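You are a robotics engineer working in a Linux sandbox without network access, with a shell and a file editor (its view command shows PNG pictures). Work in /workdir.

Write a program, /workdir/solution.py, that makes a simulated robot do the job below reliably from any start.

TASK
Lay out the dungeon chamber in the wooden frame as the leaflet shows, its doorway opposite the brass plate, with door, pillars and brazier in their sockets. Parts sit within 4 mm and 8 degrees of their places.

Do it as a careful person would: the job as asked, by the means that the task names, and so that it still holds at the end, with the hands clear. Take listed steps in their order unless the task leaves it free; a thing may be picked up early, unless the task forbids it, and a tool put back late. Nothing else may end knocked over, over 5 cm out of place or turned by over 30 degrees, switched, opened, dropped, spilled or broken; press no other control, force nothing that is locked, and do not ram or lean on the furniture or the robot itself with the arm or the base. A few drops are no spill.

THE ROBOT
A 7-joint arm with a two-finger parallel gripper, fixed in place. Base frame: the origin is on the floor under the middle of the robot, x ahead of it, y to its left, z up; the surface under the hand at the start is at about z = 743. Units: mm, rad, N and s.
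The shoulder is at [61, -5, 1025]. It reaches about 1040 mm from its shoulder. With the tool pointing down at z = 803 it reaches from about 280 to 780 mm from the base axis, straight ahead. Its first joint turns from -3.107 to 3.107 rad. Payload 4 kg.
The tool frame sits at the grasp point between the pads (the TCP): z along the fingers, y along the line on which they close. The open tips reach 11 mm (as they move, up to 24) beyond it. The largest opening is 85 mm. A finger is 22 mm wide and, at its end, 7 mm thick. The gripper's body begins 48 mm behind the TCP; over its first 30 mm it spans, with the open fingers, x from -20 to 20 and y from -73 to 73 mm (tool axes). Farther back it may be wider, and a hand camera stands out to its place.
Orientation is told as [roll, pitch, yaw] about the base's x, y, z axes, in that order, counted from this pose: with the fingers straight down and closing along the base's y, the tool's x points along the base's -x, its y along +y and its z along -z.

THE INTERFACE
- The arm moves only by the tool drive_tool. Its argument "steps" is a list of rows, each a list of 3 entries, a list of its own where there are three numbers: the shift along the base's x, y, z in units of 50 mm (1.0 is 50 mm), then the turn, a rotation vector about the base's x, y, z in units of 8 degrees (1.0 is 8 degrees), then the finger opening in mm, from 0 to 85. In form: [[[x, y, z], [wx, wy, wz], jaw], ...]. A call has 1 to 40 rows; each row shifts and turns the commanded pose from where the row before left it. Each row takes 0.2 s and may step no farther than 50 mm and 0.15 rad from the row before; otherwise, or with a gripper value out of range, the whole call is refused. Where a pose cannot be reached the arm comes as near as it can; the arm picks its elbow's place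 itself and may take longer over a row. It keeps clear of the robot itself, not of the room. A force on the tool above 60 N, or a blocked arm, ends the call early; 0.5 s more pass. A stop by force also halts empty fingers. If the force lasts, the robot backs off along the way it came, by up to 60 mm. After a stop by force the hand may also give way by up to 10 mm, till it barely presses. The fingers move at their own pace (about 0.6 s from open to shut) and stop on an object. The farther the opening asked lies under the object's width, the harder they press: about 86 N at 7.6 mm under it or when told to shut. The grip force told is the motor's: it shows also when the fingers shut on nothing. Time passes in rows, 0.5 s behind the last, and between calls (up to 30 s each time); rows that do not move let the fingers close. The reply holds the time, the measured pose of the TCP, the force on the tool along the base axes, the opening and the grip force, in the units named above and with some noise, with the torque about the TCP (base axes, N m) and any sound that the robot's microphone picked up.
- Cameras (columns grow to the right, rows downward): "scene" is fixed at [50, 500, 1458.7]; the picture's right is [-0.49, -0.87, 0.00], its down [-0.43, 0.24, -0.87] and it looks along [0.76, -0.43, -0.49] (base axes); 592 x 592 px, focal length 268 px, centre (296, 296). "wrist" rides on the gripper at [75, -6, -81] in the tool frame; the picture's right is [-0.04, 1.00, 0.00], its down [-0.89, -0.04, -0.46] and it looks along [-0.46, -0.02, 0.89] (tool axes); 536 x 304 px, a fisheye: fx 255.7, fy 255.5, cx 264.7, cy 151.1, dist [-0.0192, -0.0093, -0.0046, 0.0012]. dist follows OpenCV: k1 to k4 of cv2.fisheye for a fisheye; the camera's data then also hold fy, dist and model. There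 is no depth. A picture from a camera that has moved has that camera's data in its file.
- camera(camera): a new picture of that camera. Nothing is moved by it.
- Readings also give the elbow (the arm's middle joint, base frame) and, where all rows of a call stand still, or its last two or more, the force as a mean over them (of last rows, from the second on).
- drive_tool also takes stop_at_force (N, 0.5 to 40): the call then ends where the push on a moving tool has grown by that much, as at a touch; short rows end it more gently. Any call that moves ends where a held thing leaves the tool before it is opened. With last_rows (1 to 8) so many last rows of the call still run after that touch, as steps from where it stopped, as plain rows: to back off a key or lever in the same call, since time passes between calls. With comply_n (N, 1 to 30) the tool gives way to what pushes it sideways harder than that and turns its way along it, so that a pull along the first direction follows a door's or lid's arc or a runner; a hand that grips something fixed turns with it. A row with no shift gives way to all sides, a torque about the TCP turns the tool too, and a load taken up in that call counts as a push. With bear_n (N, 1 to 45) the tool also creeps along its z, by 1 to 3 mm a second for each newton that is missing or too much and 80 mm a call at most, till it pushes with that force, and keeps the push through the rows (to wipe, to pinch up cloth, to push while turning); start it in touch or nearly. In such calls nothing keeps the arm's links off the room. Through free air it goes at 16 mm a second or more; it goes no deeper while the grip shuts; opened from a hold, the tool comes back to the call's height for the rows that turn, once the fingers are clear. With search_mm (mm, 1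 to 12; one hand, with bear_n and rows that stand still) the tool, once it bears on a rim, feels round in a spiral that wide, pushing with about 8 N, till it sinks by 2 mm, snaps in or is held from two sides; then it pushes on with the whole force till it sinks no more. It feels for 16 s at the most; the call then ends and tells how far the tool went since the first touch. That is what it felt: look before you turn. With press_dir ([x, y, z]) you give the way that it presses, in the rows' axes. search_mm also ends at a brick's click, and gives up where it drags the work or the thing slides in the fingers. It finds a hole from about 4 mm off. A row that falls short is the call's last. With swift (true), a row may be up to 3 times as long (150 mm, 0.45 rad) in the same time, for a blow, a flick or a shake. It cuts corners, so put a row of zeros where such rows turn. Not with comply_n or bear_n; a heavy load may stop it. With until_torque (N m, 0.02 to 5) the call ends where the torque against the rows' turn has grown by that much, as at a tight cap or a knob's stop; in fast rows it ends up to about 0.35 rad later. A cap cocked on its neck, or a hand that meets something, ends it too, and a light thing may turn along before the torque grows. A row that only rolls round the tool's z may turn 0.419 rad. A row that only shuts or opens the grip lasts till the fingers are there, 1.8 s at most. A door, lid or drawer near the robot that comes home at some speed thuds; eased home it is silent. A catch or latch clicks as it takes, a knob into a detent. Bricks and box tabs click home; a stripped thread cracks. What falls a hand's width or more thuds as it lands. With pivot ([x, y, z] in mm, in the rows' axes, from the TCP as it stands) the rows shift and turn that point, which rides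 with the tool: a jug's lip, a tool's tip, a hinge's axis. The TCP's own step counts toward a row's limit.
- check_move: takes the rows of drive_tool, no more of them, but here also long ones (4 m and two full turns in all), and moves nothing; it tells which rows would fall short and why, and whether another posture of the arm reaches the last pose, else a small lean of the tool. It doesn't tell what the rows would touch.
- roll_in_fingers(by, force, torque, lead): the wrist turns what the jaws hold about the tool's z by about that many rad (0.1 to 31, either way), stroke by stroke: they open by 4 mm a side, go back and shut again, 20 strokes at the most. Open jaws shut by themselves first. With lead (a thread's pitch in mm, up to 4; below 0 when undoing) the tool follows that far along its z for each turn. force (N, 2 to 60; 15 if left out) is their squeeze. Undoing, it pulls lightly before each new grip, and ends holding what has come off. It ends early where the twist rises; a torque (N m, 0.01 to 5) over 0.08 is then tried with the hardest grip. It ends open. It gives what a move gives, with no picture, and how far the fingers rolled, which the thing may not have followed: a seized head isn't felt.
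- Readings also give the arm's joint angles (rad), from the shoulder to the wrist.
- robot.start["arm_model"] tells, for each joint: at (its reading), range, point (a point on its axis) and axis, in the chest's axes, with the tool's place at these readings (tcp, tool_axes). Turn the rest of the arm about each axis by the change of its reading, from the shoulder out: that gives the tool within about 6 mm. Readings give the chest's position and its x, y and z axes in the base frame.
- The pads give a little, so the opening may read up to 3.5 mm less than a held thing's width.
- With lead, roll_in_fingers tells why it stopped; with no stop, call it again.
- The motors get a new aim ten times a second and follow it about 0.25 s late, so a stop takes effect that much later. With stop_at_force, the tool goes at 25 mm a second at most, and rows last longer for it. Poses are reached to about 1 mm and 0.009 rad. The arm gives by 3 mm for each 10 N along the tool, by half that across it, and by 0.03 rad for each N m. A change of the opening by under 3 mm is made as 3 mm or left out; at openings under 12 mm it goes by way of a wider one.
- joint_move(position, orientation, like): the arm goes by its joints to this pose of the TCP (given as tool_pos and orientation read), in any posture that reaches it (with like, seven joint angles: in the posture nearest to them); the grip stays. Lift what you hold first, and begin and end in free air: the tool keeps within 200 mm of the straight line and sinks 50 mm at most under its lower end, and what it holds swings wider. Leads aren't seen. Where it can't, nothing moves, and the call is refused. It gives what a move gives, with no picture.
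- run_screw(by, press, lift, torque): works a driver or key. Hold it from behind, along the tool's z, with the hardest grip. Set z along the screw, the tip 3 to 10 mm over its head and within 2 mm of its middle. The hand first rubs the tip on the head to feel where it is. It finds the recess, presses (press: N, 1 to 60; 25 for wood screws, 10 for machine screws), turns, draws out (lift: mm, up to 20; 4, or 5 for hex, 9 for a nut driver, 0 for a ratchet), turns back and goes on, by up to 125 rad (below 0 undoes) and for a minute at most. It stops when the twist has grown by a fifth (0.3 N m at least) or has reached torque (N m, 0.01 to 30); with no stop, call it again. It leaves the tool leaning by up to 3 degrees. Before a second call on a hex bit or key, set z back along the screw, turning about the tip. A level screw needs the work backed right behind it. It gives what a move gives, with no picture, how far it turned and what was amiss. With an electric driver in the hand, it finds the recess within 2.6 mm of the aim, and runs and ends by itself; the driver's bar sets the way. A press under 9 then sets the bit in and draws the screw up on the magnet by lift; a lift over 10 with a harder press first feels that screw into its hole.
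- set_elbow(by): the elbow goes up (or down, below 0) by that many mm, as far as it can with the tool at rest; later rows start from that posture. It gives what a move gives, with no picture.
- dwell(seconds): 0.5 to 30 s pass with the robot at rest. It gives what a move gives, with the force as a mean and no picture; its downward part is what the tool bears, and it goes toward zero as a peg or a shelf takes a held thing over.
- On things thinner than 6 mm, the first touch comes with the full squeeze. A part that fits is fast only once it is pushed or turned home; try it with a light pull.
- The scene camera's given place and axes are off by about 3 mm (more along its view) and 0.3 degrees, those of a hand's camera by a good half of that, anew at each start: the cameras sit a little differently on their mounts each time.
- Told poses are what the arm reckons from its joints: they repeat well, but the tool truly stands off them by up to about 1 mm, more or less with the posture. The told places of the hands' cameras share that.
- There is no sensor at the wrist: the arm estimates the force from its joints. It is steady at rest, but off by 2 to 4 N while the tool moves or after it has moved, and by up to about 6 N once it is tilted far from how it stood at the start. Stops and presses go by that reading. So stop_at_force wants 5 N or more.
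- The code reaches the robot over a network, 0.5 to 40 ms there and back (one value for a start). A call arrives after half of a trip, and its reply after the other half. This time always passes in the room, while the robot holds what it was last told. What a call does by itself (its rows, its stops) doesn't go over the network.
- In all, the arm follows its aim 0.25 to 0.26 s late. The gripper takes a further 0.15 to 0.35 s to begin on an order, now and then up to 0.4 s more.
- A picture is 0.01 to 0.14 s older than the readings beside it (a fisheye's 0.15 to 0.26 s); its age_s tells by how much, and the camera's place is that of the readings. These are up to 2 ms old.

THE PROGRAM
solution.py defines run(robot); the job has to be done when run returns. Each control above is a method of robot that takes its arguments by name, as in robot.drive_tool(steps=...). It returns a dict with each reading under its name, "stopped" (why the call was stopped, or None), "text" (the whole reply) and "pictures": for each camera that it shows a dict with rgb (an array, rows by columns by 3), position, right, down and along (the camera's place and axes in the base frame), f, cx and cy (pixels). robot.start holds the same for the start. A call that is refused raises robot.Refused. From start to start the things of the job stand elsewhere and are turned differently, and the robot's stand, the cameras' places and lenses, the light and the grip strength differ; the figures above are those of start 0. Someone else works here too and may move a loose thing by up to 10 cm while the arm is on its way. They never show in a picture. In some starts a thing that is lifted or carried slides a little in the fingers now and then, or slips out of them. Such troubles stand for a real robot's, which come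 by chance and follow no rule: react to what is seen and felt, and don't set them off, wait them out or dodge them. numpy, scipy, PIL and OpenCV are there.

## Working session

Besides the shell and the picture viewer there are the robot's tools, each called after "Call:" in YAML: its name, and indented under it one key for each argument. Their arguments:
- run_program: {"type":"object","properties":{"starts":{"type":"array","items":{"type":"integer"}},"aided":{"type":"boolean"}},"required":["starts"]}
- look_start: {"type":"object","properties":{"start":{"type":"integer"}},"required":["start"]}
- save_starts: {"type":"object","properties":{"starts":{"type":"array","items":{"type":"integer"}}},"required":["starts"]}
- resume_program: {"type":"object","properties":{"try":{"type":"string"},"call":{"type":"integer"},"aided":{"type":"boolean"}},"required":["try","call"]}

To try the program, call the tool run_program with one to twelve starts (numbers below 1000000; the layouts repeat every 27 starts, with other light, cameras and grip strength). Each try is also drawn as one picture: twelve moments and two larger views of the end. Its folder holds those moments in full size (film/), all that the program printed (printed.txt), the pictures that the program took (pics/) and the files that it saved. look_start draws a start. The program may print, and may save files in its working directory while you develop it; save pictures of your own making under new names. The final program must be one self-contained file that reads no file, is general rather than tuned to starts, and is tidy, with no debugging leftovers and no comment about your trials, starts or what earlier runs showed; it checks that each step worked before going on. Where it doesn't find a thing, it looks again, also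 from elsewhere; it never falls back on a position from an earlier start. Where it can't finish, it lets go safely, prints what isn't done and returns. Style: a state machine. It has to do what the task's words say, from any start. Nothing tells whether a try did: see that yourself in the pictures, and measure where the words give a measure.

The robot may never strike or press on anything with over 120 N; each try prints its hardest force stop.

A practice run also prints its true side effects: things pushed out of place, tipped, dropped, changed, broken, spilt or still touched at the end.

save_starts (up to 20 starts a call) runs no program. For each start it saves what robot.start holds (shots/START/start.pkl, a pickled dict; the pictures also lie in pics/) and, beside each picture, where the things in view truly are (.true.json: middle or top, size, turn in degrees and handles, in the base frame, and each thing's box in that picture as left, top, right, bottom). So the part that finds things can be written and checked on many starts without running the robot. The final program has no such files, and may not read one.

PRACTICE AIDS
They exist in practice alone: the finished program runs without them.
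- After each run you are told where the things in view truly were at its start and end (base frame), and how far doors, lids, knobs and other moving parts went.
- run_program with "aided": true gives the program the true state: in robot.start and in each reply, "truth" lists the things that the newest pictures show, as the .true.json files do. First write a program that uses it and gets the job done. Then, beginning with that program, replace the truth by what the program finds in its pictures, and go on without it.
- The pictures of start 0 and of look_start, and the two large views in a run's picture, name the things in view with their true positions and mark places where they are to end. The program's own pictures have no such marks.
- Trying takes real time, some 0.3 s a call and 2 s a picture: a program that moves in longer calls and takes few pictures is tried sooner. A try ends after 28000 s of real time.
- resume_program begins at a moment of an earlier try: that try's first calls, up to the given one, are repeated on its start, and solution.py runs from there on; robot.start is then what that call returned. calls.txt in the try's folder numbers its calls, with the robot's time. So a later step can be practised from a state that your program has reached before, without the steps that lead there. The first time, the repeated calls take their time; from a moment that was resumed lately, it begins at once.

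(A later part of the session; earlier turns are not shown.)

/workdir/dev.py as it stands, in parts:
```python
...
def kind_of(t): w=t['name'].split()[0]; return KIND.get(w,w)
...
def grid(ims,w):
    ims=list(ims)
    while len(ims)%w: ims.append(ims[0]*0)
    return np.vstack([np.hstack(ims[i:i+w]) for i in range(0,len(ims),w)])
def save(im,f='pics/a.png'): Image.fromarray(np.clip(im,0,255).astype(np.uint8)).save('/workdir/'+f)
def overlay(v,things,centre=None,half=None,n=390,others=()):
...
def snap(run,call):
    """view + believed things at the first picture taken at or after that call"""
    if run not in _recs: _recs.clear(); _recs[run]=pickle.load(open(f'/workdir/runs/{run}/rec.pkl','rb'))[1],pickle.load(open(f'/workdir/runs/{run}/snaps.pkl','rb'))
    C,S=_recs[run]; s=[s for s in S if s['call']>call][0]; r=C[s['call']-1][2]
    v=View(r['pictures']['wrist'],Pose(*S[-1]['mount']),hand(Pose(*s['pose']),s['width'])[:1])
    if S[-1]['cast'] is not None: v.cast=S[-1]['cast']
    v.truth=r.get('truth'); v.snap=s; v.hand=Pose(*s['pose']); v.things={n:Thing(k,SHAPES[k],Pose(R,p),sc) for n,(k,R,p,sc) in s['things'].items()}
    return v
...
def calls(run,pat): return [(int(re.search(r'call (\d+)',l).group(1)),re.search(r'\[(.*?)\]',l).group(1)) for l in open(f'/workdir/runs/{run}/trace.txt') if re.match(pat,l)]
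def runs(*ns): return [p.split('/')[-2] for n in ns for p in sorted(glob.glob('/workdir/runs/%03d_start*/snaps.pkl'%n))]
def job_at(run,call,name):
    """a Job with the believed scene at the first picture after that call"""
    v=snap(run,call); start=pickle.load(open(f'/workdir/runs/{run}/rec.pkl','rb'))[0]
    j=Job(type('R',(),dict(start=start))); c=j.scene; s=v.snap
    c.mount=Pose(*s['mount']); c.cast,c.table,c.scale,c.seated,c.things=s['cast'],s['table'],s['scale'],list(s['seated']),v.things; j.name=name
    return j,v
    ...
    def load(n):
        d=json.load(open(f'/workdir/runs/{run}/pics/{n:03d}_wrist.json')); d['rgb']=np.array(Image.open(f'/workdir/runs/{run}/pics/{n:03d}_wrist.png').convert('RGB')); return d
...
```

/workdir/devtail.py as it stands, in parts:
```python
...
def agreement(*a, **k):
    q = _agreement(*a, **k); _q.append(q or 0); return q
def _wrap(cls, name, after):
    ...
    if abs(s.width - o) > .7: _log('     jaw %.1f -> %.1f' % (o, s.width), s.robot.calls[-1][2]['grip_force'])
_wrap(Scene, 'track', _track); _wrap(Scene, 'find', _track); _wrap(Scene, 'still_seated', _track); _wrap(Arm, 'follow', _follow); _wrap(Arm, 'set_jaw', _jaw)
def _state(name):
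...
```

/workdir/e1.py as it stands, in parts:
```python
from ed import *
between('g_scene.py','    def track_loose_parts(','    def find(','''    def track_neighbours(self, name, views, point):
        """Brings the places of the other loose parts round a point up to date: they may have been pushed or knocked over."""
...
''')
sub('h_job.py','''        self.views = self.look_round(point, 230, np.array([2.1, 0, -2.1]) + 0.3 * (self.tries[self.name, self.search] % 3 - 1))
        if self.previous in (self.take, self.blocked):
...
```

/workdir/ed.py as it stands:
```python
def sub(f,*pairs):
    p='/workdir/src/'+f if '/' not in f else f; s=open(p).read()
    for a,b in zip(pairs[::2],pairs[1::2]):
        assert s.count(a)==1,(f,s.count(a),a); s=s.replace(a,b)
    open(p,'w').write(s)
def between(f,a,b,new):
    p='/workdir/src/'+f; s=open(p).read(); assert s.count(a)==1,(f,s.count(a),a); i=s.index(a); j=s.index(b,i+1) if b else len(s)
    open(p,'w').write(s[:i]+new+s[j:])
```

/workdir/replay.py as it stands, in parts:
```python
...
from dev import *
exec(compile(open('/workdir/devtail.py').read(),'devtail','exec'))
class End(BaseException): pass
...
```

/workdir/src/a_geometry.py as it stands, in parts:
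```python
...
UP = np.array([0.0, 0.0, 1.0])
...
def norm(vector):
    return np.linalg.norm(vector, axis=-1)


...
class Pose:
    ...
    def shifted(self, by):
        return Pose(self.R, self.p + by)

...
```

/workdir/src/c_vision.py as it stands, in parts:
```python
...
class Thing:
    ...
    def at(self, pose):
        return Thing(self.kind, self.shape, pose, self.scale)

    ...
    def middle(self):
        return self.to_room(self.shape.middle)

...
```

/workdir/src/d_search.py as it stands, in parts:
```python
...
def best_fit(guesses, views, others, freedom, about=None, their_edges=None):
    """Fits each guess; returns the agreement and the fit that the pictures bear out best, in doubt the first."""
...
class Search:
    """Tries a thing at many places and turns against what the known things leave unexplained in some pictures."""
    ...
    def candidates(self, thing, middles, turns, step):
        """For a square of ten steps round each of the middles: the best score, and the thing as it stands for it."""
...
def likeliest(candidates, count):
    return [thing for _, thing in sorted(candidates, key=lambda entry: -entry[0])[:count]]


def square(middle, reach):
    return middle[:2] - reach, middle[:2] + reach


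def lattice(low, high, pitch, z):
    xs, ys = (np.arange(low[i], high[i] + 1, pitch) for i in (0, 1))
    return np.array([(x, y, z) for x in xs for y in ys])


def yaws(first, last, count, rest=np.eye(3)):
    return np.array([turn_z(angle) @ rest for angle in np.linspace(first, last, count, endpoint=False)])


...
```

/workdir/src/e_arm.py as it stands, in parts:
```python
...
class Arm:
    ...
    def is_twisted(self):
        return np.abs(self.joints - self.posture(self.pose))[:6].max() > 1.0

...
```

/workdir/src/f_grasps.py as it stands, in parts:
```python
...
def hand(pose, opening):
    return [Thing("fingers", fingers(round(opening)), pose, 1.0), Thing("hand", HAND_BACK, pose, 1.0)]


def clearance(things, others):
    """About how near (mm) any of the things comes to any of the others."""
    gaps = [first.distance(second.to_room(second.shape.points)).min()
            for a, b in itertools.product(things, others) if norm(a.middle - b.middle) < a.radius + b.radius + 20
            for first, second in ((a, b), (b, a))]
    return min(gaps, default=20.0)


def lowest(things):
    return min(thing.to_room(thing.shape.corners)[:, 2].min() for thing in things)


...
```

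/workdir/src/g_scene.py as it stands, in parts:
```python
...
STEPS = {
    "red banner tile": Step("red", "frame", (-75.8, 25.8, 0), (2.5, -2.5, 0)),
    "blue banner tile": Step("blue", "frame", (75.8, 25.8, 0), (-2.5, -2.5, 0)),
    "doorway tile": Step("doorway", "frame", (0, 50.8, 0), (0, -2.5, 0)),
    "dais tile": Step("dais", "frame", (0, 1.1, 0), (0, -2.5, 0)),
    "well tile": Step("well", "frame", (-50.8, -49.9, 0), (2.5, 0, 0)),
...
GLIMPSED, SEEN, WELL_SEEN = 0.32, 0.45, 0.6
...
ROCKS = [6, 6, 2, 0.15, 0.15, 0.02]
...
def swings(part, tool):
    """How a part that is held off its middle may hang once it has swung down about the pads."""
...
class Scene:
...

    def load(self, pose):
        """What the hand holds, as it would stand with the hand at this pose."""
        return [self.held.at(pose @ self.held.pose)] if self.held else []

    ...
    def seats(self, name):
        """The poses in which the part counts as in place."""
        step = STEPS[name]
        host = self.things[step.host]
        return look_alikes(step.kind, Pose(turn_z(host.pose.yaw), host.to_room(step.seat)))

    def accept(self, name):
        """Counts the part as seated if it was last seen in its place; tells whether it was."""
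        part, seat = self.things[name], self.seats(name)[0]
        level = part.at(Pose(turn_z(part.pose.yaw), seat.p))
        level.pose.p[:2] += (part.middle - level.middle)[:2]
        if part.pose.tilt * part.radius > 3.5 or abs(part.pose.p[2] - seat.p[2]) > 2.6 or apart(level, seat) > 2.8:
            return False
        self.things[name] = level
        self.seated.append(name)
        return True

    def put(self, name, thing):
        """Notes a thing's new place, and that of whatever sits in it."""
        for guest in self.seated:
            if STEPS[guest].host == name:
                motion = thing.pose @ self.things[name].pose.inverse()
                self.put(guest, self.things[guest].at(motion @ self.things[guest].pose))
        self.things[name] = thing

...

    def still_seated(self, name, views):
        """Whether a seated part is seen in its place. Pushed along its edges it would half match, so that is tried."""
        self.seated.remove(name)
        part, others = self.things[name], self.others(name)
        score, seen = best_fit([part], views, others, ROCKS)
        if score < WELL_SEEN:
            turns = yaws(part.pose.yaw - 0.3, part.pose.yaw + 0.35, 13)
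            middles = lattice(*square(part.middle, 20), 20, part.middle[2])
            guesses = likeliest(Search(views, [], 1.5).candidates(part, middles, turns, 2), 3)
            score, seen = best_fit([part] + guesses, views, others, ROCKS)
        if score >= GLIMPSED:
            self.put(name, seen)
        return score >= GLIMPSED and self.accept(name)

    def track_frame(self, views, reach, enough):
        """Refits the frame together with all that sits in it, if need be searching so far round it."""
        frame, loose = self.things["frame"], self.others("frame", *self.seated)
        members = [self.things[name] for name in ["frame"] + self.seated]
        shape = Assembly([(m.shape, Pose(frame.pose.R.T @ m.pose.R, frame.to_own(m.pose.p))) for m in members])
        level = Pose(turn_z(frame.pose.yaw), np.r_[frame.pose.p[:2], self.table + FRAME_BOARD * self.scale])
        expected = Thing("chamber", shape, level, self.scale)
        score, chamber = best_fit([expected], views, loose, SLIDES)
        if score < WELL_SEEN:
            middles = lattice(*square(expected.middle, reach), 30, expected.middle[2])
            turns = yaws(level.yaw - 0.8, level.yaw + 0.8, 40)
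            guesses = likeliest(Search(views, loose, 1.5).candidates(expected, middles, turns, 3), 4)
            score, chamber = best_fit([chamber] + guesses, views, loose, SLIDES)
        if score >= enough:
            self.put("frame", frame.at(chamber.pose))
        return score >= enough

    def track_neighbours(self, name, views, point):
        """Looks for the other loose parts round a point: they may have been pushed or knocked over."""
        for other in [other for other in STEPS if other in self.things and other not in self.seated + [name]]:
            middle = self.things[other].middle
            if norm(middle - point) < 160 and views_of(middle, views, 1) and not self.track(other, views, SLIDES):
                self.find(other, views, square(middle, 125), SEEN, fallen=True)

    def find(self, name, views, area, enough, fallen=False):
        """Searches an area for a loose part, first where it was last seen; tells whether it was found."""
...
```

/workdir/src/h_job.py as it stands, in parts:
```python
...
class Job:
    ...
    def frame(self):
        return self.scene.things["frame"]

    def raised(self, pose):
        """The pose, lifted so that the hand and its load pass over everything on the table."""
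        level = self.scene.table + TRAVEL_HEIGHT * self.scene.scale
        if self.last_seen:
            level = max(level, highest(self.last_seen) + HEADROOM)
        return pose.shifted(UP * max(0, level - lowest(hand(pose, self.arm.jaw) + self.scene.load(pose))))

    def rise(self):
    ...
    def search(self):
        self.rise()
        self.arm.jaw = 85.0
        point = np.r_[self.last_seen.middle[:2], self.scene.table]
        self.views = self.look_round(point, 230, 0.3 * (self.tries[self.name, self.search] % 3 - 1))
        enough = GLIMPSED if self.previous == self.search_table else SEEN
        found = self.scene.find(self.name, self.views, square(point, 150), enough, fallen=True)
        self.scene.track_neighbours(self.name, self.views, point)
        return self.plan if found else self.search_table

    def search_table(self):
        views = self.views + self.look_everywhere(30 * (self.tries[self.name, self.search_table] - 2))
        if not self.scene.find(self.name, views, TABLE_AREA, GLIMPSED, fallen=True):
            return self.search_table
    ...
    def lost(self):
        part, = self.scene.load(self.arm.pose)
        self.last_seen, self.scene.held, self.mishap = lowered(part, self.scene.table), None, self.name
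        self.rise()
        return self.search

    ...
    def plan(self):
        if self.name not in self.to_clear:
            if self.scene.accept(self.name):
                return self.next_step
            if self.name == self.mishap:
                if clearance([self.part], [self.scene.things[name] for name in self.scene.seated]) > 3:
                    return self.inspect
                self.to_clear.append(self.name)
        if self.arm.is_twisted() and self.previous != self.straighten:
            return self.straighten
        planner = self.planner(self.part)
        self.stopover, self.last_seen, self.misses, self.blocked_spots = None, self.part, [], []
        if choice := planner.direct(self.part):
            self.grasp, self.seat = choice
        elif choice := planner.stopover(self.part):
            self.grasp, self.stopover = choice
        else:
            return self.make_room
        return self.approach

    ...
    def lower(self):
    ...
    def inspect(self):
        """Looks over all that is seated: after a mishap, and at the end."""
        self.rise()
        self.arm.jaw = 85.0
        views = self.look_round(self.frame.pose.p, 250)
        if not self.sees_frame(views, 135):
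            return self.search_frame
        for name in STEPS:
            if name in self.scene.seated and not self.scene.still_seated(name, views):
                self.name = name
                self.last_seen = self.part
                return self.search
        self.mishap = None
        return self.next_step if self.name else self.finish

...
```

```bash
cd /workdir && python3 - <<'E'
from dev import *
np.set_printoptions(precision=1,suppress=True,linewidth=200)
st,C=pickle.load(open('runs/040_start44/rec.pkl','rb'))
for i in range(145,158):
    n,k,r=C[i]; print(i+1,n,len(k.get('steps',[])),r.get('clock'),r.get('tool_pos'),r.get('force'),r.get('moment'),r.get('width'),r.get('stopped'), [l for l in r['text'].split('\n') if 'sound' in l.lower() or 'heard' in l.lower()])
    if n=='camera':
        for t in r['truth']:
            if kind_of(t) in('doorway','red','blue','frame'): print('     ',t['name'],t['centre'],t['yaw'],t['tilt'],t['foot_top_z'])
E
grep -c "" runs/040_start44/trace.txt; grep -h "held q" runs/0[23]*_start*/trace.txt | grep -oE "tilt [0-9]+/[0-9]+" | awk -F'[ /]' '{print int($3/5)*5}' | sort -n | uniq -c
```

```text
146 camera 0 None None None None None None []
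      terrain frame [616.0, 250.0, 759.0] -74.0 0 [750.0, 769.0]
      red banner tile [620.0, 332.0, 785.0] -74.0 0 [762.0, 808.0]
      blue banner tile [661.0, 183.0, 785.0] -74.0 0 [762.0, 808.0]
      doorway tile [621.0, -119.0, 773.0] -69.0 0 [750.0, 796.0]
147 drive_tool 3 341.9 [651.6, -144.2, 787.9] [-0.9, 0.1, 2.0] [-0.02, -0.38, -0.07] 23.9 None []
148 camera 0 None None None None None None []
      terrain frame [616.0, 250.0, 759.0] -74.0 0 [750.0, 769.0]
      red banner tile [620.0, 332.0, 785.0] -74.0 0 [762.0, 808.0]
      blue banner tile [661.0, 183.0, 785.0] -74.0 0 [762.0, 808.0]
      doorway tile [621.0, -119.0, 773.0] -69.0 0 [750.0, 796.0]
149 drive_tool 3 343.6 [651.7, -144.2, 788.1] [-1.0, 0.0, 2.1] [0.04, -0.35, -0.09] 10.3 None []
150 drive_tool 7 346.1 [652.4, -143.9, 880.1] [-0.8, 0.5, -0.2] [0.03, -0.23, -0.11] 10.3 None []
151 drive_tool 11 348.8 [693.1, 235.5, 880.2] [0.2, -2.6, 0.7] [0.15, -0.11, -0.07] 9.9 None []
152 camera 0 None None None None None None []
      terrain frame [615.0, 272.0, 759.0] -68.0 0 [750.0, 769.0]
      red banner tile [608.0, 360.0, 791.0] -68.0 18 [762.0, 821.0]
      blue banner tile [625.0, 315.0, 791.0] -74.0 18 [762.0, 821.0]
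      doorway tile [666.0, 260.0, 836.0] -74.0 21 [796.0, 875.0]
153 drive_tool 5 351.2 [693.3, 234.9, 926.2] [-0.3, -0.4, -1.1] [0.13, -0.11, -0.05] 10.3 None []
154 drive_tool 11 354.0 [487.9, -68.3, 894.3] [-1.0, 0.3, 0.0] [-0.15, -0.2, -0.06] 10.3 None []
155 camera 0 None None None None None None []
      terrain frame [615.0, 272.0, 759.0] -68.0 0 [750.0, 769.0]
      red banner tile [609.0, 358.0, 790.0] -68.0 13 [762.0, 818.0]
      blue banner tile [627.0, 310.0, 785.0] -73.0 0 [762.0, 808.0]
      doorway tile [457.0, -30.0, 864.0] -74.0 0 [841.0, 887.0]
156 drive_tool 4 358.8 [488.1, -68.9, 821.0] [-1.0, -0.1, 2.6] [-0.14, -0.16, -0.11] 10.3 None []
157 camera 0 None None None None None None []
      terrain frame [615.0, 272.0, 759.0] -68.0 0 [750.0, 769.0]
      red banner tile [609.0, 358.0, 790.0] -68.0 13 [762.0, 818.0]
      blue banner tile [627.0, 310.0, 785.0] -73.0 0 [762.0, 808.0]
      doorway tile [457.0, -31.0, 790.0] -74.0 0 [767.0, 813.0]
158 drive_tool 2 360.6 [488.6, -68.7, 814.4] [-0.9, 0.0, 1.3] [-0.19, -0.1, -0.03] 10.3 None []
481
   1959 0
     28 5
      9 10
      5 15
      1 20
      2 25
     10 45
      1 75
      5 80
      6 85
     39 90
      4 95
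      1 160
      1 165
      2 175
      2 180
```

```bash
cd /workdir && cat > t21.py <<'E'
from dev import *
np.set_printoptions(precision=1,suppress=True,linewidth=200)
n=Counter(); out=[]; lost=[]
for R in runs(*range(15,41)):
    try: st,C=pickle.load(open(f'runs/{R}/rec.pkl','rb'))
    except Exception: continue
    L=open(f'runs/{R}/trace.txt').read().split('\n')
    S=[(i,l.split()[0],re.search(r'\[(.*?)\]',l).group(1),int(re.search(r'call (\d+)',l).group(1))) for i,l in enumerate(L) if re.match(r'[A-Z_]+ \[',l)]
    for a,b,c in zip(S,S[1:],S[2:]):
        if a[1]=='TAKE' and b[1]=='CARRY':
            kind=STEPS[b[2]].kind
            if any('INJECTED' in l for l in L[a[0]:c[0]]): continue
            n[kind]+=1
            if c[1]=='LOST':
                w=[C[k][2]['width'] for k in range(b[3]-1,c[3])]
                lost.append((R,kind,w)); continue
            if c[1]!='AIM' or C[c[3]][0]!='camera' or not C[c[3]][2].get('truth'): continue
            z0=C[b[3]-1][2]['tool_pos']; z1=C[c[3]-1][2]['tool_pos']
            T0=[t for t in C[b[3]-2][2].get('truth') or [] if kind_of(t)==kind]; T1=[t for t in C[c[3]][2]['truth'] if kind_of(t)==kind]
            if not T0 or not T1: continue
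            t0=min(T0,key=lambda t:norm(np.array(t['centre'])-z0)); t1=min(T1,key=lambda t:norm(np.array(t['centre'])-z1))
            d=(z1[2]-t1['foot_top_z'][0])-(z0[2]-t0['foot_top_z'][0])
            if d>12 and t0['tilt']<5: out.append((kind,round(d),t1['tilt'],R))
print(n)
for o in sorted(out): print(o)
print(Counter((k,'rise' if w[1]<w[0]-3 else 'carry') for R,k,w in lost))
E
python3 t21.py
```

```text
Counter({'pillar': 202, 'door': 134, 'red': 128, 'blue': 123, 'well': 113, 'doorway': 109, 'dais': 107, 'brazier': 105, 'stair': 100})
('blue', 14, 3, '027_start85')
('blue', 26, 0, '033_start197')
('doorway', 46, 21, '040_start44')
('doorway', 74, 47, '028_start115')
('red', 18, 5, '032_start165')
('red', 63, 0, '025_start32')
('red', 93, 0, '025_start32')
('red', 93, 0, '025_start32')
('red', 93, 0, '025_start32')
('red', 93, 0, '025_start32')
('red', 93, 0, '025_start32')
('red', 93, 0, '025_start32')
('red', 93, 0, '025_start32')
('red', 94, 0, '025_start32')
('red', 94, 0, '025_start32')
('red', 94, 0, '025_start32')
('red', 94, 0, '025_start32')
('red', 94, 0, '025_start32')
('red', 94, 0, '025_start32')
('red', 94, 0, '025_start32')
('red', 108, 0, '025_start32')
Counter({('stair', 'rise'): 6, ('blue', 'rise'): 6, ('door', 'carry'): 4, ('red', 'rise'): 4, ('well', 'rise'): 4, ('dais', 'carry'): 3, ('blue', 'carry'): 3, ('dais', 'rise'): 3, ('pillar', 'rise'): 3, ('doorway', 'rise'): 2, ('door', 'rise'): 2, ('brazier', 'rise'): 2, ('red', 'carry'): 1, ('stair', 'carry'): 1, ('pillar', 'carry'): 1, ('brazier', 'carry'): 1, ('well', 'carry'): 1})
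```

```bash
cd /workdir && cat > t22.py <<'E'
from dev import *
np.set_printoptions(precision=1,suppress=True,linewidth=200)
ims=[]
for R,c in (('040_start19',194),('040_start42',158),('040_start48',173),('040_start44',406)):
    j,v=job_at(R,c,'well tile'); V=[v]
    for k in range(2): V.append(snap(R,V[-1].snap['call']))
    print(R,j.scene.seated)
    for t in V[1].truth:
        k=kind_of(t)
        if k in('frame','red','blue','doorway','dais','well'):
            b=[x for x in j.scene.things.values() if x.kind==k]
            print('   ',k,t['centre'],t['yaw'],t['tilt'],t['foot_top_z'],b and (np.array(t['centre'])-b[0].middle, round(np.degrees(b[0].pose.yaw))))
    ims+=[overlay(x,[j.scene.things[n] for n in ['frame']+j.scene.seated],half=150,n=330) for x in V]
save(grid(ims,3))
E
python3 t22.py
```

```text
040_start19 ['red banner tile', 'blue banner tile', 'doorway tile', 'dais tile']
    frame [551.0, 102.0, 744.0] -87.0 0 [735.0, 754.0] (array([ 1.1, -0.4, -1.8]), -87)
    red [574.0, 182.0, 770.0] -87.0 0 [747.0, 794.0] (array([ 1.7,  0.2, -1.3]), -87)
    blue [581.0, 25.0, 770.0] -87.0 0 [747.0, 794.0] (array([ 1.3,  0.1, -1.1]), -87)
    doorway [603.0, 106.0, 770.0] -87.0 0 [747.0, 794.0] (array([ 0.9,  0.9, -1. ]), -87)
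    dais [509.0, 99.0, 761.0] 95.0 0 [747.0, 774.0] (array([-41.6,  -4. ,  -0.2]), -87)
    well [572.0, 131.0, 780.0] -65.0 0 [756.0, 803.0] []
040_start42 ['red banner tile', 'blue banner tile', 'doorway tile', 'dais tile']
    frame [631.0, 76.0, 758.0] -85.0 0 [748.0, 768.0] (array([-0.1,  0.1, -2. ]), -85)
    red [650.0, 157.0, 784.0] -85.0 0 [761.0, 808.0] (array([-0.4,  0.4, -1.5]), -85)
    blue [664.0, 0.0, 784.0] -85.0 0 [761.0, 808.0] (array([-0.2, -0. , -1.5]), -85)
    doorway [683.0, 81.0, 784.0] -85.0 0 [761.0, 808.0] (array([-0.4,  0.4, -1.3]), -85)
    dais [610.0, 74.0, 774.0] 98.0 0 [761.0, 788.0] (array([-22. ,  -1.4,  -1.5]), 95)
    well [653.0, 111.0, 794.0] -65.0 0 [770.0, 817.0] []
040_start48 ['red banner tile', 'blue banner tile', 'doorway tile', 'dais tile']
    frame [705.0, -32.0, 744.0] -107.0 0 [735.0, 754.0] (array([ 0.8,  1.4, -1.5]), -107)
    red [751.0, 34.0, 770.0] -107.0 0 [747.0, 793.0] (array([-0.3,  0.5, -0.5]), -107)
    blue [708.0, -114.0, 770.0] -107.0 0 [747.0, 793.0] (array([ 0.7,  0.6, -0.9]), -107)
    doorway [753.0, -47.0, 770.0] -107.0 0 [747.0, 793.0] (array([-0.6,  1.3, -0.6]), -106)
    dais [683.0, -26.0, 760.0] 75.0 0 [747.0, 773.0] (array([-21.9,   7.5,  -0.7]), -107)
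    well [733.0, -4.0, 781.0] -69.0 4 [756.0, 806.0] []
040_start44 ['blue banner tile', 'red banner tile', 'doorway tile', 'dais tile']
    frame [616.0, 273.0, 759.0] -68.0 0 [750.0, 769.0] (array([-0.1,  1. , -1.4]), -68)
    red [611.0, 354.0, 785.0] -68.0 0 [762.0, 808.0] (array([-0.5,  0.8, -0.5]), -68)
    blue [667.0, 210.0, 785.0] -68.0 0 [762.0, 808.0] (array([-1.2,  0.4, -0.8]), -68)
    doorway [661.0, 292.0, 785.0] -68.0 0 [762.0, 808.0] (array([-2.6,  0.5, -0.6]), -68)
    dais [569.0, 254.0, 775.0] 111.0 0 [762.0, 789.0] (array([-47.9, -18.3,  -0.6]), -68)
    well [622.0, 298.0, 794.0] -67.0 0 [771.0, 817.0] []
```

View /workdir/pics/a.png

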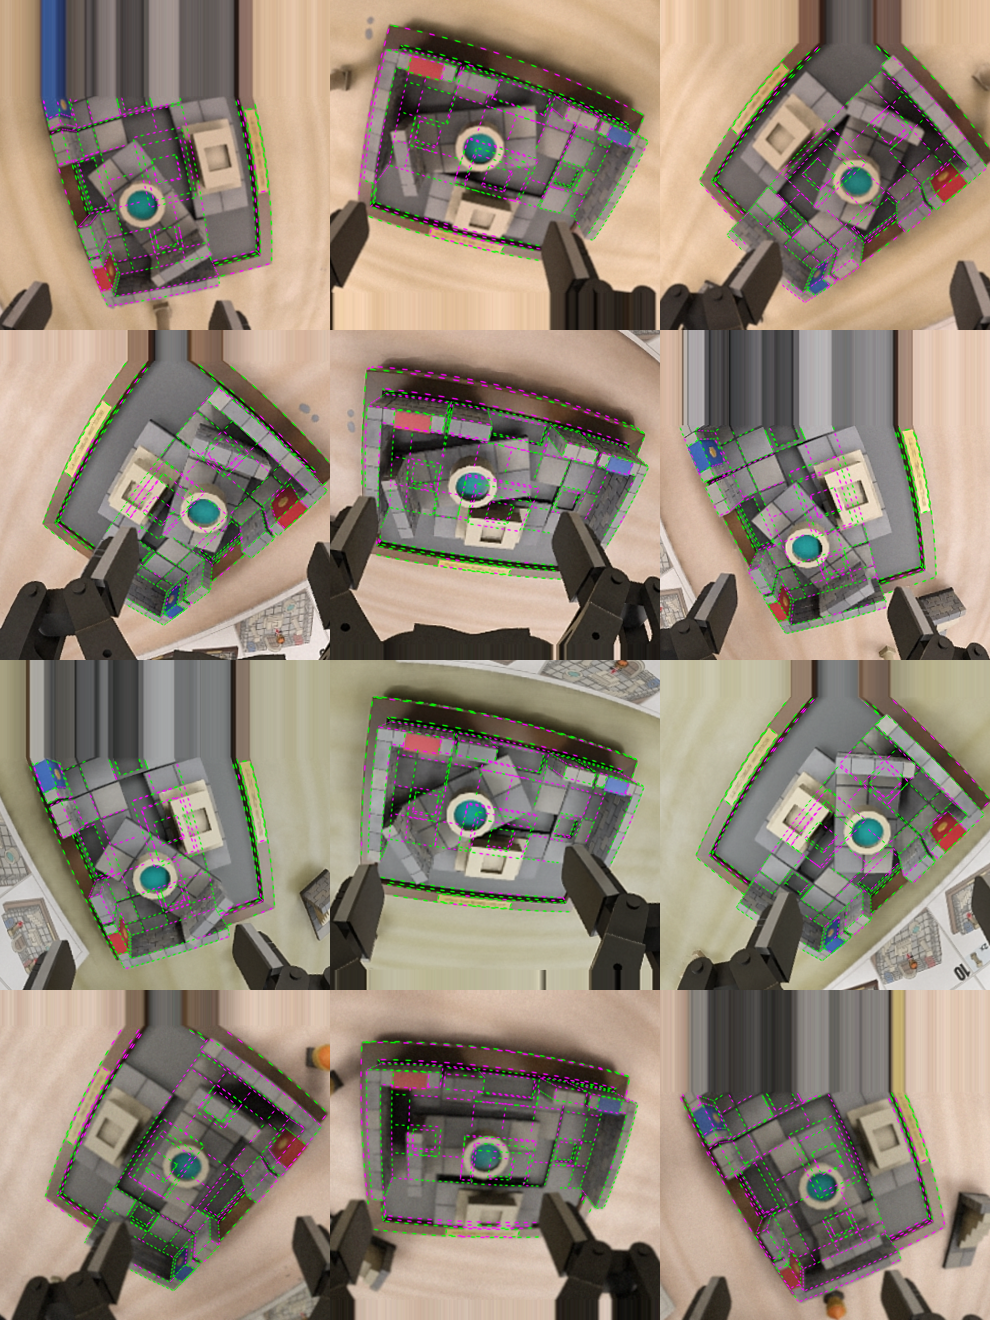

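```bash
cd /workdir && python3 - <<'E'
from ed import *
between('g_scene.py','    def still_seated(','    def track_frame(','''    def track_seated(self, name, views, enough):
        """Refits a seated part, and unseats it if it was pushed away; tells whether the pictures show it."""
        part, others = self.things[name], self.others(name)
        score, seen = best_fit([part], views, others, ROCKS)
        if score < WELL_SEEN:
            turns = yaws(part.pose.yaw - 0.3, part.pose.yaw + 0.35, 13)
            middles = lattice(*square(part.middle, 50), 20, part.middle[2])
            guesses = likeliest(Search(views, [], 1.5).candidates(part, middles, turns, 2), 3)
            score, seen = best_fit([part] + guesses, views, others, ROCKS)
        if score >= enough:
            self.seated.remove(name)
            self.put(name, seen)
            self.accept(name)
        return score >= enough

''')
sub('h_job.py','''        self.scene.track_neighbours(self.name, self.views, point)
''','''        self.scene.track_neighbours(self.name, self.views, point)
        if self.name == self.mishap and norm(point - self.frame.middle) < self.frame.radius:
            self.scene.track_frame(self.views, 30, SEEN)
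            for name in list(self.scene.seated):
                self.scene.track_seated(name, self.views, SEEN)
''',
'''        for name in STEPS:
            if name in self.scene.seated and not self.scene.still_seated(name, views):
                self.name = name
                self.last_seen = self.part
                return self.search
        self.mishap = None
''','''        names = [name for name in STEPS if name in self.scene.seated]
        for name in names:
            if not self.scene.track_seated(name, views, GLIMPSED):
                self.scene.seated.remove(name)
        if astray := [name for name in names if name not in self.scene.seated]:
            self.name = astray[0]
            self.last_seen = self.part
            return self.search
        self.mishap = None
''',
'''        """The pose, lifted so that the hand and its load pass over everything on the table."""
''','''        """The pose, lifted so that the hand and its load, however that may swing, pass over all on the table."""
''',
'''        return pose.shifted(UP * max(0, level - lowest(hand(pose, self.arm.jaw) + self.scene.load(pose))))
''','''        load = [way for part in self.scene.load(pose) for way in [part] + swings(part, pose)]
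        return pose.shifted(UP * max(0, level - lowest(hand(pose, self.arm.jaw) + load)))
''')
sub('/workdir/devtail.py',"_wrap(Scene, 'still_seated', _track)","_wrap(Scene, 'track_seated', _track)")
E
cat > t23.py <<'E'
from dev import *
np.set_printoptions(precision=1,suppress=True,linewidth=200)
def err(th,truth):
    T=[t for t in truth if kind_of(t)==th.kind]
    if not T: return None
    t=min(T,key=lambda t:norm(th.middle-t['centre'])); return round(float(norm((th.middle-t['centre'])[:2])),1)
cases=[('040_start19',194,'well tile'),('040_start42',158,'well tile'),('040_start48',173,'well tile'),('040_start44',406,'well tile')]
for R,c,name in cases:
    j,v=job_at(R,c,name); V=[v]; s=j.scene
    for k in range(2): V.append(snap(R,V[-1].snap['call']))
    t=time.time(); was=list(s.seated)
    f=s.track_frame(V,30,SEEN)
    r=[(n,bool(s.track_seated(n,V,SEEN)),n in s.seated,err(s.things[n],V[1].truth)) for n in was]
    print(R,f,r,'%.0f s'%(time.time()-t))
    ok=s.find(name,V,square(s.things['frame'].middle,150),GLIMPSED,True)
    print('   ',ok,ok and (err(s.things[name],V[1].truth),agreement(s.things[name],V,s.others(name))))
E
python3 t23.py
```

```text
040_start19 False [('red banner tile', False, True, 1.7), ('blue banner tile', True, True, 1.8), ('doorway tile', True, True, 1.5), ('dais tile', True, False, 1.2)] 6 s
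    True (1.5, np.float64(0.6286978432211802))
040_start42 True [('red banner tile', True, True, 0.6), ('blue banner tile', True, True, 0.9), ('doorway tile', True, True, 0.1), ('dais tile', True, False, 0.3)] 6 s
    True (0.5, np.float64(0.711522955869656))
040_start48 True [('red banner tile', True, True, 0.6), ('blue banner tile', True, True, 2.0), ('doorway tile', True, True, 0.5), ('dais tile', True, False, 0.7)] 6 s
    True (0.7, np.float64(0.7384565273454893))
040_start44 False [('blue banner tile', True, True, 0.6), ('red banner tile', False, True, 0.9), ('doorway tile', True, False, 0.2), ('dais tile', True, False, 0.7)] 6 s
    True (0.3, np.float64(0.5432495282133765))
```

```bash
cd /workdir && cat t15.py; cat > t24.py <<'E'
from dev import *
np.set_printoptions(precision=1,suppress=True,linewidth=200)
def err(th,truth):
    T=[t for t in truth or [] if kind_of(t)==th.kind]
    if not T: return None
    t=min(T,key=lambda t:norm(th.middle-t['centre'])); return round(float(norm((th.middle-t['centre'])[:2])),1)
k=int(sys.argv[1]); N=0
for R in runs(*range(26,41))[k::2]:
    for c,name in calls(R,'LOST'):
        try:
            j,v=job_at(R,c,name); V=[v]; s=j.scene
            for _ in range(2): V.append(snap(R,V[-1].snap['call']))
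            nxt=snap(R,V[-1].snap['call'])
        except IndexError: continue
        point=np.mean([x.pose([0,-0.12*230,230]) for x in V],0)
        if norm(point-s.things['frame'].middle)>s.things['frame'].radius or not s.seated: continue
        if name in nxt.things: s.things[name]=nxt.things[name]
        was={n:err(s.things[n],V[1].truth) for n in s.seated}; N+=1
        f=s.track_frame(V,30,SEEN)
        r=[(n,bool(s.track_seated(n,V,SEEN)),n in s.seated,was[n],err(s.things[n],V[1].truth)) for n in was]
        bad=[x for x in r if not x[2] or (x[4] or 0)>3]
        if bad or not f: print(R,name,f,err(s.things['frame'],V[1].truth),bad,flush=True)
print(N)
E
export OMP_NUM_THREADS=1; python3 t24.py 0 > /tmp/a0 & python3 t24.py 1 > /tmp/a1; wait; cat /tmp/a0 /tmp/a1
```

```text
from dev import *
n=0
for run in runs(*range(28,40)):
    I=calls(run,'INSPECT')
    if not I or 'laid out' not in open(f'runs/{run}/printed.txt').read(): continue
    try: j,v=job_at(run,I[-1][0],None)
    except KeyError: continue
    c=j.scene; V=[v]
    for _ in range(2): V.append(snap(run,V[-1].snap['call']))
    c.track_frame(V,135,SEEN); n+=1
    bad=[k for k in STEPS if not c.still_seated(k,V)]
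    if bad: print(run,bad)
print(n,'checked')
039_start19 blue banner tile True 1.0 [('red banner tile', True, False, 4.6, 1.3)]
040_start42 well tile True 0.2 [('dais tile', True, False, 22.0, 0.3)]
040_start44 well tile False 1.0 [('doorway tile', True, False, 2.6, 0.2), ('dais tile', True, False, 51.3, 0.7)]
13
040_start19 well tile False 1.2 [('dais tile', True, False, 41.7, 1.2)]
040_start43 well tile True 0.7 [('dais tile', True, False, 3.1, 0.6)]
040_start48 well tile True 1.7 [('dais tile', True, False, 23.1, 0.7)]
13
```

```bash
cd /workdir && python3 - <<'E'
from ed import *
sub('h_job.py','''                self.to_clear.append(self.name)
        if self.arm.is_twisted()''','''                self.to_clear.append(self.name)
            elif in_the_way := self.scene.lying_in_seat_of(self.name):
                self.to_clear += in_the_way
                return self.next_step
        if self.arm.is_twisted()''')
sub('g_scene.py','''    def accept(self, name):''','''    def lying_in_seat_of(self, name):
        there = self.things[name].at(self.seats(name)[0])
        return [other for other in self.loose(name) if clearance([there], [self.things[other]]) < 3]

    def accept(self, name):''',
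'''    def load(self, pose):''','''    def loose(self, but):
        return [name for name in STEPS if name in self.things and name not in self.seated + [but]]

    def load(self, pose):''',
'''        for other in [other for other in STEPS if other in self.things and other not in self.seated + [name]]:
''','''        for other in self.loose(name):
''')
E
sed -i 's/if not c.still_seated(k,V)/if not (c.track_seated(k,V,GLIMPSED) and k in c.seated)/' t15.py; python3 t15.py
python3 mkres.py - - "{'blue banner tile':[('seat',(-135,10,0),(0,0,0.2))], 'well tile':[('seat',(20,70,0),(0.1,0,0.3))], 'stair tile':[('seat',(-90,20,0),(0,0.1,0))]}"
```

```text
57 checked
built
```

Call:
run_program:
  starts: [19,42,44,48,45,47]
  aided: true

```text
start 19: the program ran to its end; ended at 1145 s after 468 calls; force stops 0; side effects: none; picture: runs/041_start19/film.png
truly, at the start (base frame, mm): terrain frame middle [551.0, 102.0, 744.0], turned -87.0 degrees; red banner tile middle [476.0, 334.0, 758.0], turned -9.0 degrees; blue banner tile middle [671.0, 363.0, 758.0], turned -88.0 degrees; doorway tile middle [526.0, -99.0, 758.0], turned 6.0 degrees; dais tile middle [503.0, 499.0, 748.0], turned -39.0 degrees; well tile middle [727.0, -48.0, 758.0], turned -60.0 degrees; stair tile middle [603.0, -181.0, 758.0], turned -141.0 degrees; arched door middle [554.0, -266.0, 765.0], turned 74.0 degrees; stone pillar middle [579.0, 266.0, 764.0], turned -81.0 degrees; stone pillar middle [734.0, 462.0, 764.0], turned -97.0 degrees; brazier middle [704.0, -226.0, 758.0], turned -122.0 degrees
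truly, at the end (base frame, mm): terrain frame middle [551.0, 102.0, 744.0], turned -87.0 degrees; red banner tile middle [573.0, 182.0, 770.0], turned -87.0 degrees; blue banner tile middle [581.0, 26.0, 770.0], turned -87.0 degrees; doorway tile middle [603.0, 105.0, 770.0], turned -87.0 degrees; dais tile middle [552.0, 103.0, 761.0], turned 93.0 degrees; well tile middle [496.0, 152.0, 770.0], turned -87.0 degrees; stair tile middle [502.0, 48.0, 770.0], turned -87.0 degrees; arched door middle [618.0, 106.0, 781.0], turned -87.0 degrees; stone pillar middle [561.0, 169.0, 780.0], turned 4.0 degrees; stone pillar middle [568.0, 38.0, 780.0], turned 4.0 degrees; brazier middle [552.0, 103.0, 792.0], turned -88.0 degrees; leaflet middle [908.0, 86.0, 872.0], turned -93.0 degrees
The chamber is laid out.
{'approach': 21, 'lost': 4, 'search': 6, 'search_table': 2, 'inspect': 5} cpu 499

start 42: the program ran to its end; ended at 808 s after 382 calls; force stops 0; side effects: none; picture: runs/041_start42/film.png
truly, at the start (base frame, mm): terrain frame middle [631.0, 76.0, 758.0], turned -85.0 degrees; red banner tile middle [645.0, 254.0, 772.0], turned -84.0 degrees; blue banner tile middle [742.0, -120.0, 772.0], turned -4.0 degrees; doorway tile middle [532.0, -192.0, 772.0], turned -178.0 degrees; dais tile middle [469.0, 451.0, 762.0], turned 30.0 degrees; well tile middle [534.0, -94.0, 772.0], turned -31.0 degrees; stair tile middle [513.0, 280.0, 772.0], turned -89.0 degrees; arched door middle [628.0, -242.0, 779.0], turned 162.0 degrees; stone pillar middle [587.0, 327.0, 778.0], turned -135.0 degrees; stone pillar middle [787.0, 405.0, 778.0], turned -119.0 degrees; brazier middle [651.0, -203.0, 772.0], turned -103.0 degrees; leaflet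 middle [913.0, -11.0, 891.0], turned -94.0 degrees
truly, at the end (base frame, mm): terrain frame middle [631.0, 76.0, 758.0], turned -85.0 degrees; red banner tile middle [651.0, 157.0, 784.0], turned -85.0 degrees; blue banner tile middle [664.0, 0.0, 784.0], turned -85.0 degrees; doorway tile middle [684.0, 80.0, 784.0], turned -85.0 degrees; dais tile middle [632.0, 75.0, 774.0], turned -85.0 degrees; well tile middle [574.0, 124.0, 784.0], turned -85.0 degrees; stair tile middle [584.0, 19.0, 784.0], turned -85.0 degrees; arched door middle [698.0, 81.0, 795.0], turned -85.0 degrees; stone pillar middle [639.0, 143.0, 794.0], turned -85.0 degrees; stone pillar middle [651.0, 12.0, 794.0], turned 95.0 degrees; brazier middle [632.0, 75.0, 806.0], turned -86.0 degrees; leaflet middle [913.0, -11.0, 891.0], turned -94.0 degrees
The chamber is laid out.
{'straighten': 2, 'approach': 17, 'lost': 3, 'search': 4, 'inspect': 4, 'search_table': 1} cpu 268

start 44: the program ran to its end; ended at 1639 s after 712 calls; force stops 0; side effects: none; picture: runs/041_start44/film.png
truly, at the start (base frame, mm): terrain frame middle [615.0, 250.0, 759.0], turned -74.0 degrees; red banner tile middle [704.0, 503.0, 773.0], turned -42.0 degrees; blue banner tile middle [525.0, -4.0, 773.0], turned -92.0 degrees; doorway tile middle [816.0, 149.0, 773.0], turned -69.0 degrees; dais tile middle [400.0, 506.0, 763.0], turned -16.0 degrees; well tile middle [624.0, 73.0, 773.0], turned 25.0 degrees; stair tile middle [436.0, 363.0, 773.0], turned -93.0 degrees; arched door middle [744.0, -4.0, 779.0], turned 40.0 degrees; stone pillar middle [679.0, -8.0, 778.0], turned -28.0 degrees; stone pillar middle [579.0, 596.0, 778.0], turned -60.0 degrees; brazier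 middle [611.0, 436.0, 773.0], turned -124.0 degrees
truly, at the end (base frame, mm): terrain frame middle [616.0, 251.0, 759.0], turned -74.0 degrees; red banner tile middle [620.0, 332.0, 785.0], turned -74.0 degrees; blue banner tile middle [662.0, 183.0, 785.0], turned -74.0 degrees; doorway tile middle [665.0, 266.0, 785.0], turned -74.0 degrees; dais tile middle [617.0, 251.0, 775.0], turned 106.0 degrees; well tile middle [552.0, 286.0, 785.0], turned -74.0 degrees; stair tile middle [581.0, 188.0, 785.0], turned -74.0 degrees; arched door middle [679.0, 270.0, 796.0], turned 106.0 degrees; stone pillar middle [611.0, 317.0, 795.0], turned -164.0 degrees; stone pillar middle [647.0, 192.0, 795.0], turned 106.0 degrees; brazier middle [617.0, 251.0, 806.0], turned -164.0 degrees; leaflet middle [979.0, 258.0, 891.0], turned -78.0 degrees
The chamber is laid out.
{'approach': 29, 'lost': 4, 'search': 9, 'search_table': 3, 'inspect': 8, 'miss': 21, 'put_aside': 3} cpu 674

start 48: the program ran to its end; ended at 883 s after 416 calls; force stops 0; side effects: none; picture: runs/041_start48/film.png
truly, at the start (base frame, mm): terrain frame middle [704.0, -32.0, 744.0], turned -107.0 degrees; red banner tile middle [869.0, 136.0, 758.0], turned -105.0 degrees; blue banner tile middle [481.0, -314.0, 758.0], turned -116.0 degrees; doorway tile middle [638.0, -248.0, 758.0], turned -139.0 degrees; dais tile middle [611.0, 334.0, 748.0], turned -46.0 degrees; well tile middle [506.0, -220.0, 758.0], turned -12.0 degrees; stair tile middle [574.0, 175.0, 758.0], turned -84.0 degrees; arched door middle [588.0, -414.0, 764.0], turned 5.0 degrees; stone pillar middle [578.0, -331.0, 763.0], turned -134.0 degrees; stone pillar middle [831.0, 207.0, 763.0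], turned -98.0 degrees; brazier middle [708.0, 165.0, 758.0], turned -131.0 degrees
truly, at the end (base frame, mm): terrain frame middle [705.0, -32.0, 744.0], turned -107.0 degrees; red banner tile middle [751.0, 34.0, 770.0], turned -107.0 degrees; blue banner tile middle [708.0, -114.0, 770.0], turned -107.0 degrees; doorway tile middle [754.0, -48.0, 770.0], turned -107.0 degrees; dais tile middle [706.0, -33.0, 760.0], turned 73.0 degrees; well tile middle [671.0, 32.0, 770.0], turned -107.0 degrees; stair tile middle [642.0, -66.0, 770.0], turned -106.0 degrees; arched door middle [768.0, -53.0, 781.0], turned 73.0 degrees; stone pillar middle [735.0, 26.0, 780.0], turned -17.0 degrees; stone pillar middle [699.0, -98.0, 780.0], turned -16.0 degrees; brazier middle [706.0, -33.0, 791.0], turned 163.0 degrees; leaflet middle [906.0, -196.0, 871.0], turned -102.0 degrees
The chamber is laid out.
{'approach': 19, 'lost': 3, 'search': 4, 'inspect': 4, 'search_table': 1, 'miss': 1} cpu 259

start 45: the program ran to its end; ended at 1713 s after 475 calls; force stops 0; side effects: none; picture: runs/041_start45/film.png
truly, at the start (base frame, mm): terrain frame middle [681.0, 78.0, 743.0], turned -93.0 degrees; red banner tile middle [622.0, -193.0, 755.0], turned -9.0 degrees; blue banner tile middle [483.0, -160.0, 755.0], turned -118.0 degrees; doorway tile middle [801.0, 298.0, 755.0], turned -155.0 degrees; dais tile middle [531.0, 339.0, 746.0], turned 20.0 degrees; well tile middle [509.0, 219.0, 755.0], turned 84.0 degrees; stair tile middle [475.0, -63.0, 755.0], turned 147.0 degrees; arched door middle [718.0, 404.0, 761.0], turned -98.0 degrees; stone pillar middle [746.0, -230.0, 760.0], turned -82.0 degrees; stone pillar middle [717.0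, -318.0, 760.0], turned -55.0 degrees; brazier middle [676.0, 370.0, 755.0], turned -137.0 degrees
truly, at the end (base frame, mm): terrain frame middle [681.0, 78.0, 743.0], turned -93.0 degrees; red banner tile middle [708.0, 146.0, 766.0], turned -93.0 degrees; blue banner tile middle [700.0, 7.0, 766.0], turned -93.0 degrees; doorway tile middle [727.0, 75.0, 766.0], turned -94.0 degrees; dais tile middle [681.0, 77.0, 757.0], turned 86.0 degrees; well tile middle [638.0, 126.0, 766.0], turned -94.0 degrees; stair tile middle [483.0, 38.0, 741.0], turned -3.0 degrees; arched door middle [718.0, 404.0, 761.0], turned -98.0 degrees; stone pillar middle [746.0, -230.0, 760.0], turned -82.0 degrees; stone pillar middle [717.0, -318.0, 760.0], turned -55.0 degrees; brazier middle [676.0, 370.0, 755.0], turned -137.0 degrees
Not done: stair tile, door, left pillar, right pillar, brazier
{'straighten': 2, 'approach': 15, 'lost': 4, 'search': 27, 'inspect': 4, 'make_room': 21, 'search_table': 3} cpu 2434

start 47: the program ran to its end; ended at 861 s after 395 calls; force stops 0; side effects: none; picture: runs/041_start47/film.png
truly, at the start (base frame, mm): terrain frame middle [655.0, -11.0, 754.0], turned -147.0 degrees; red banner tile middle [775.0, 191.0, 766.0], turned -102.0 degrees; blue banner tile middle [487.0, -290.0, 766.0], turned -126.0 degrees; doorway tile middle [659.0, -233.0, 766.0], turned -103.0 degrees; dais tile middle [649.0, 307.0, 757.0], turned -31.0 degrees; well tile middle [534.0, -206.0, 766.0], turned 7.0 degrees; stair tile middle [463.0, 159.0, 766.0], turned -54.0 degrees; arched door middle [608.0, 160.0, 773.0], turned -93.0 degrees; stone pillar middle [609.0, -320.0, 772.0], turned -82.0 degrees; stone pillar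 middle [661.0, -462.0, 772.0], turned -149.0 degrees; brazier middle [560.0, 160.0, 766.0], turned -145.0 degrees
truly, at the end (base frame, mm): terrain frame middle [655.0, -11.0, 754.0], turned -147.0 degrees; red banner tile middle [731.0, 8.0, 778.0], turned -147.0 degrees; blue banner tile middle [607.0, -72.0, 778.0], turned -147.0 degrees; doorway tile middle [683.0, -52.0, 778.0], turned -147.0 degrees; dais tile middle [656.0, -11.0, 769.0], turned 33.0 degrees; well tile middle [670.0, 57.0, 778.0], turned -147.0 degrees; stair tile middle [588.0, 3.0, 778.0], turned -147.0 degrees; arched door middle [690.0, -64.0, 788.0], turned -147.0 degrees; stone pillar middle [610.0, -55.0, 787.0], turned -57.0 degrees; stone pillar middle [714.0, 12.0, 787.0], turned -57.0 degrees; brazier middle [657.0, -12.0, 799.0], turned -146.0 degrees; leaflet middle [918.0, -188.0, 886.0], turned -104.0 degrees
The chamber is laid out.
{'straighten': 2, 'approach': 18, 'lost': 3, 'search': 5, 'inspect': 4, 'search_table': 1, 'blocked': 1} cpu 318
```

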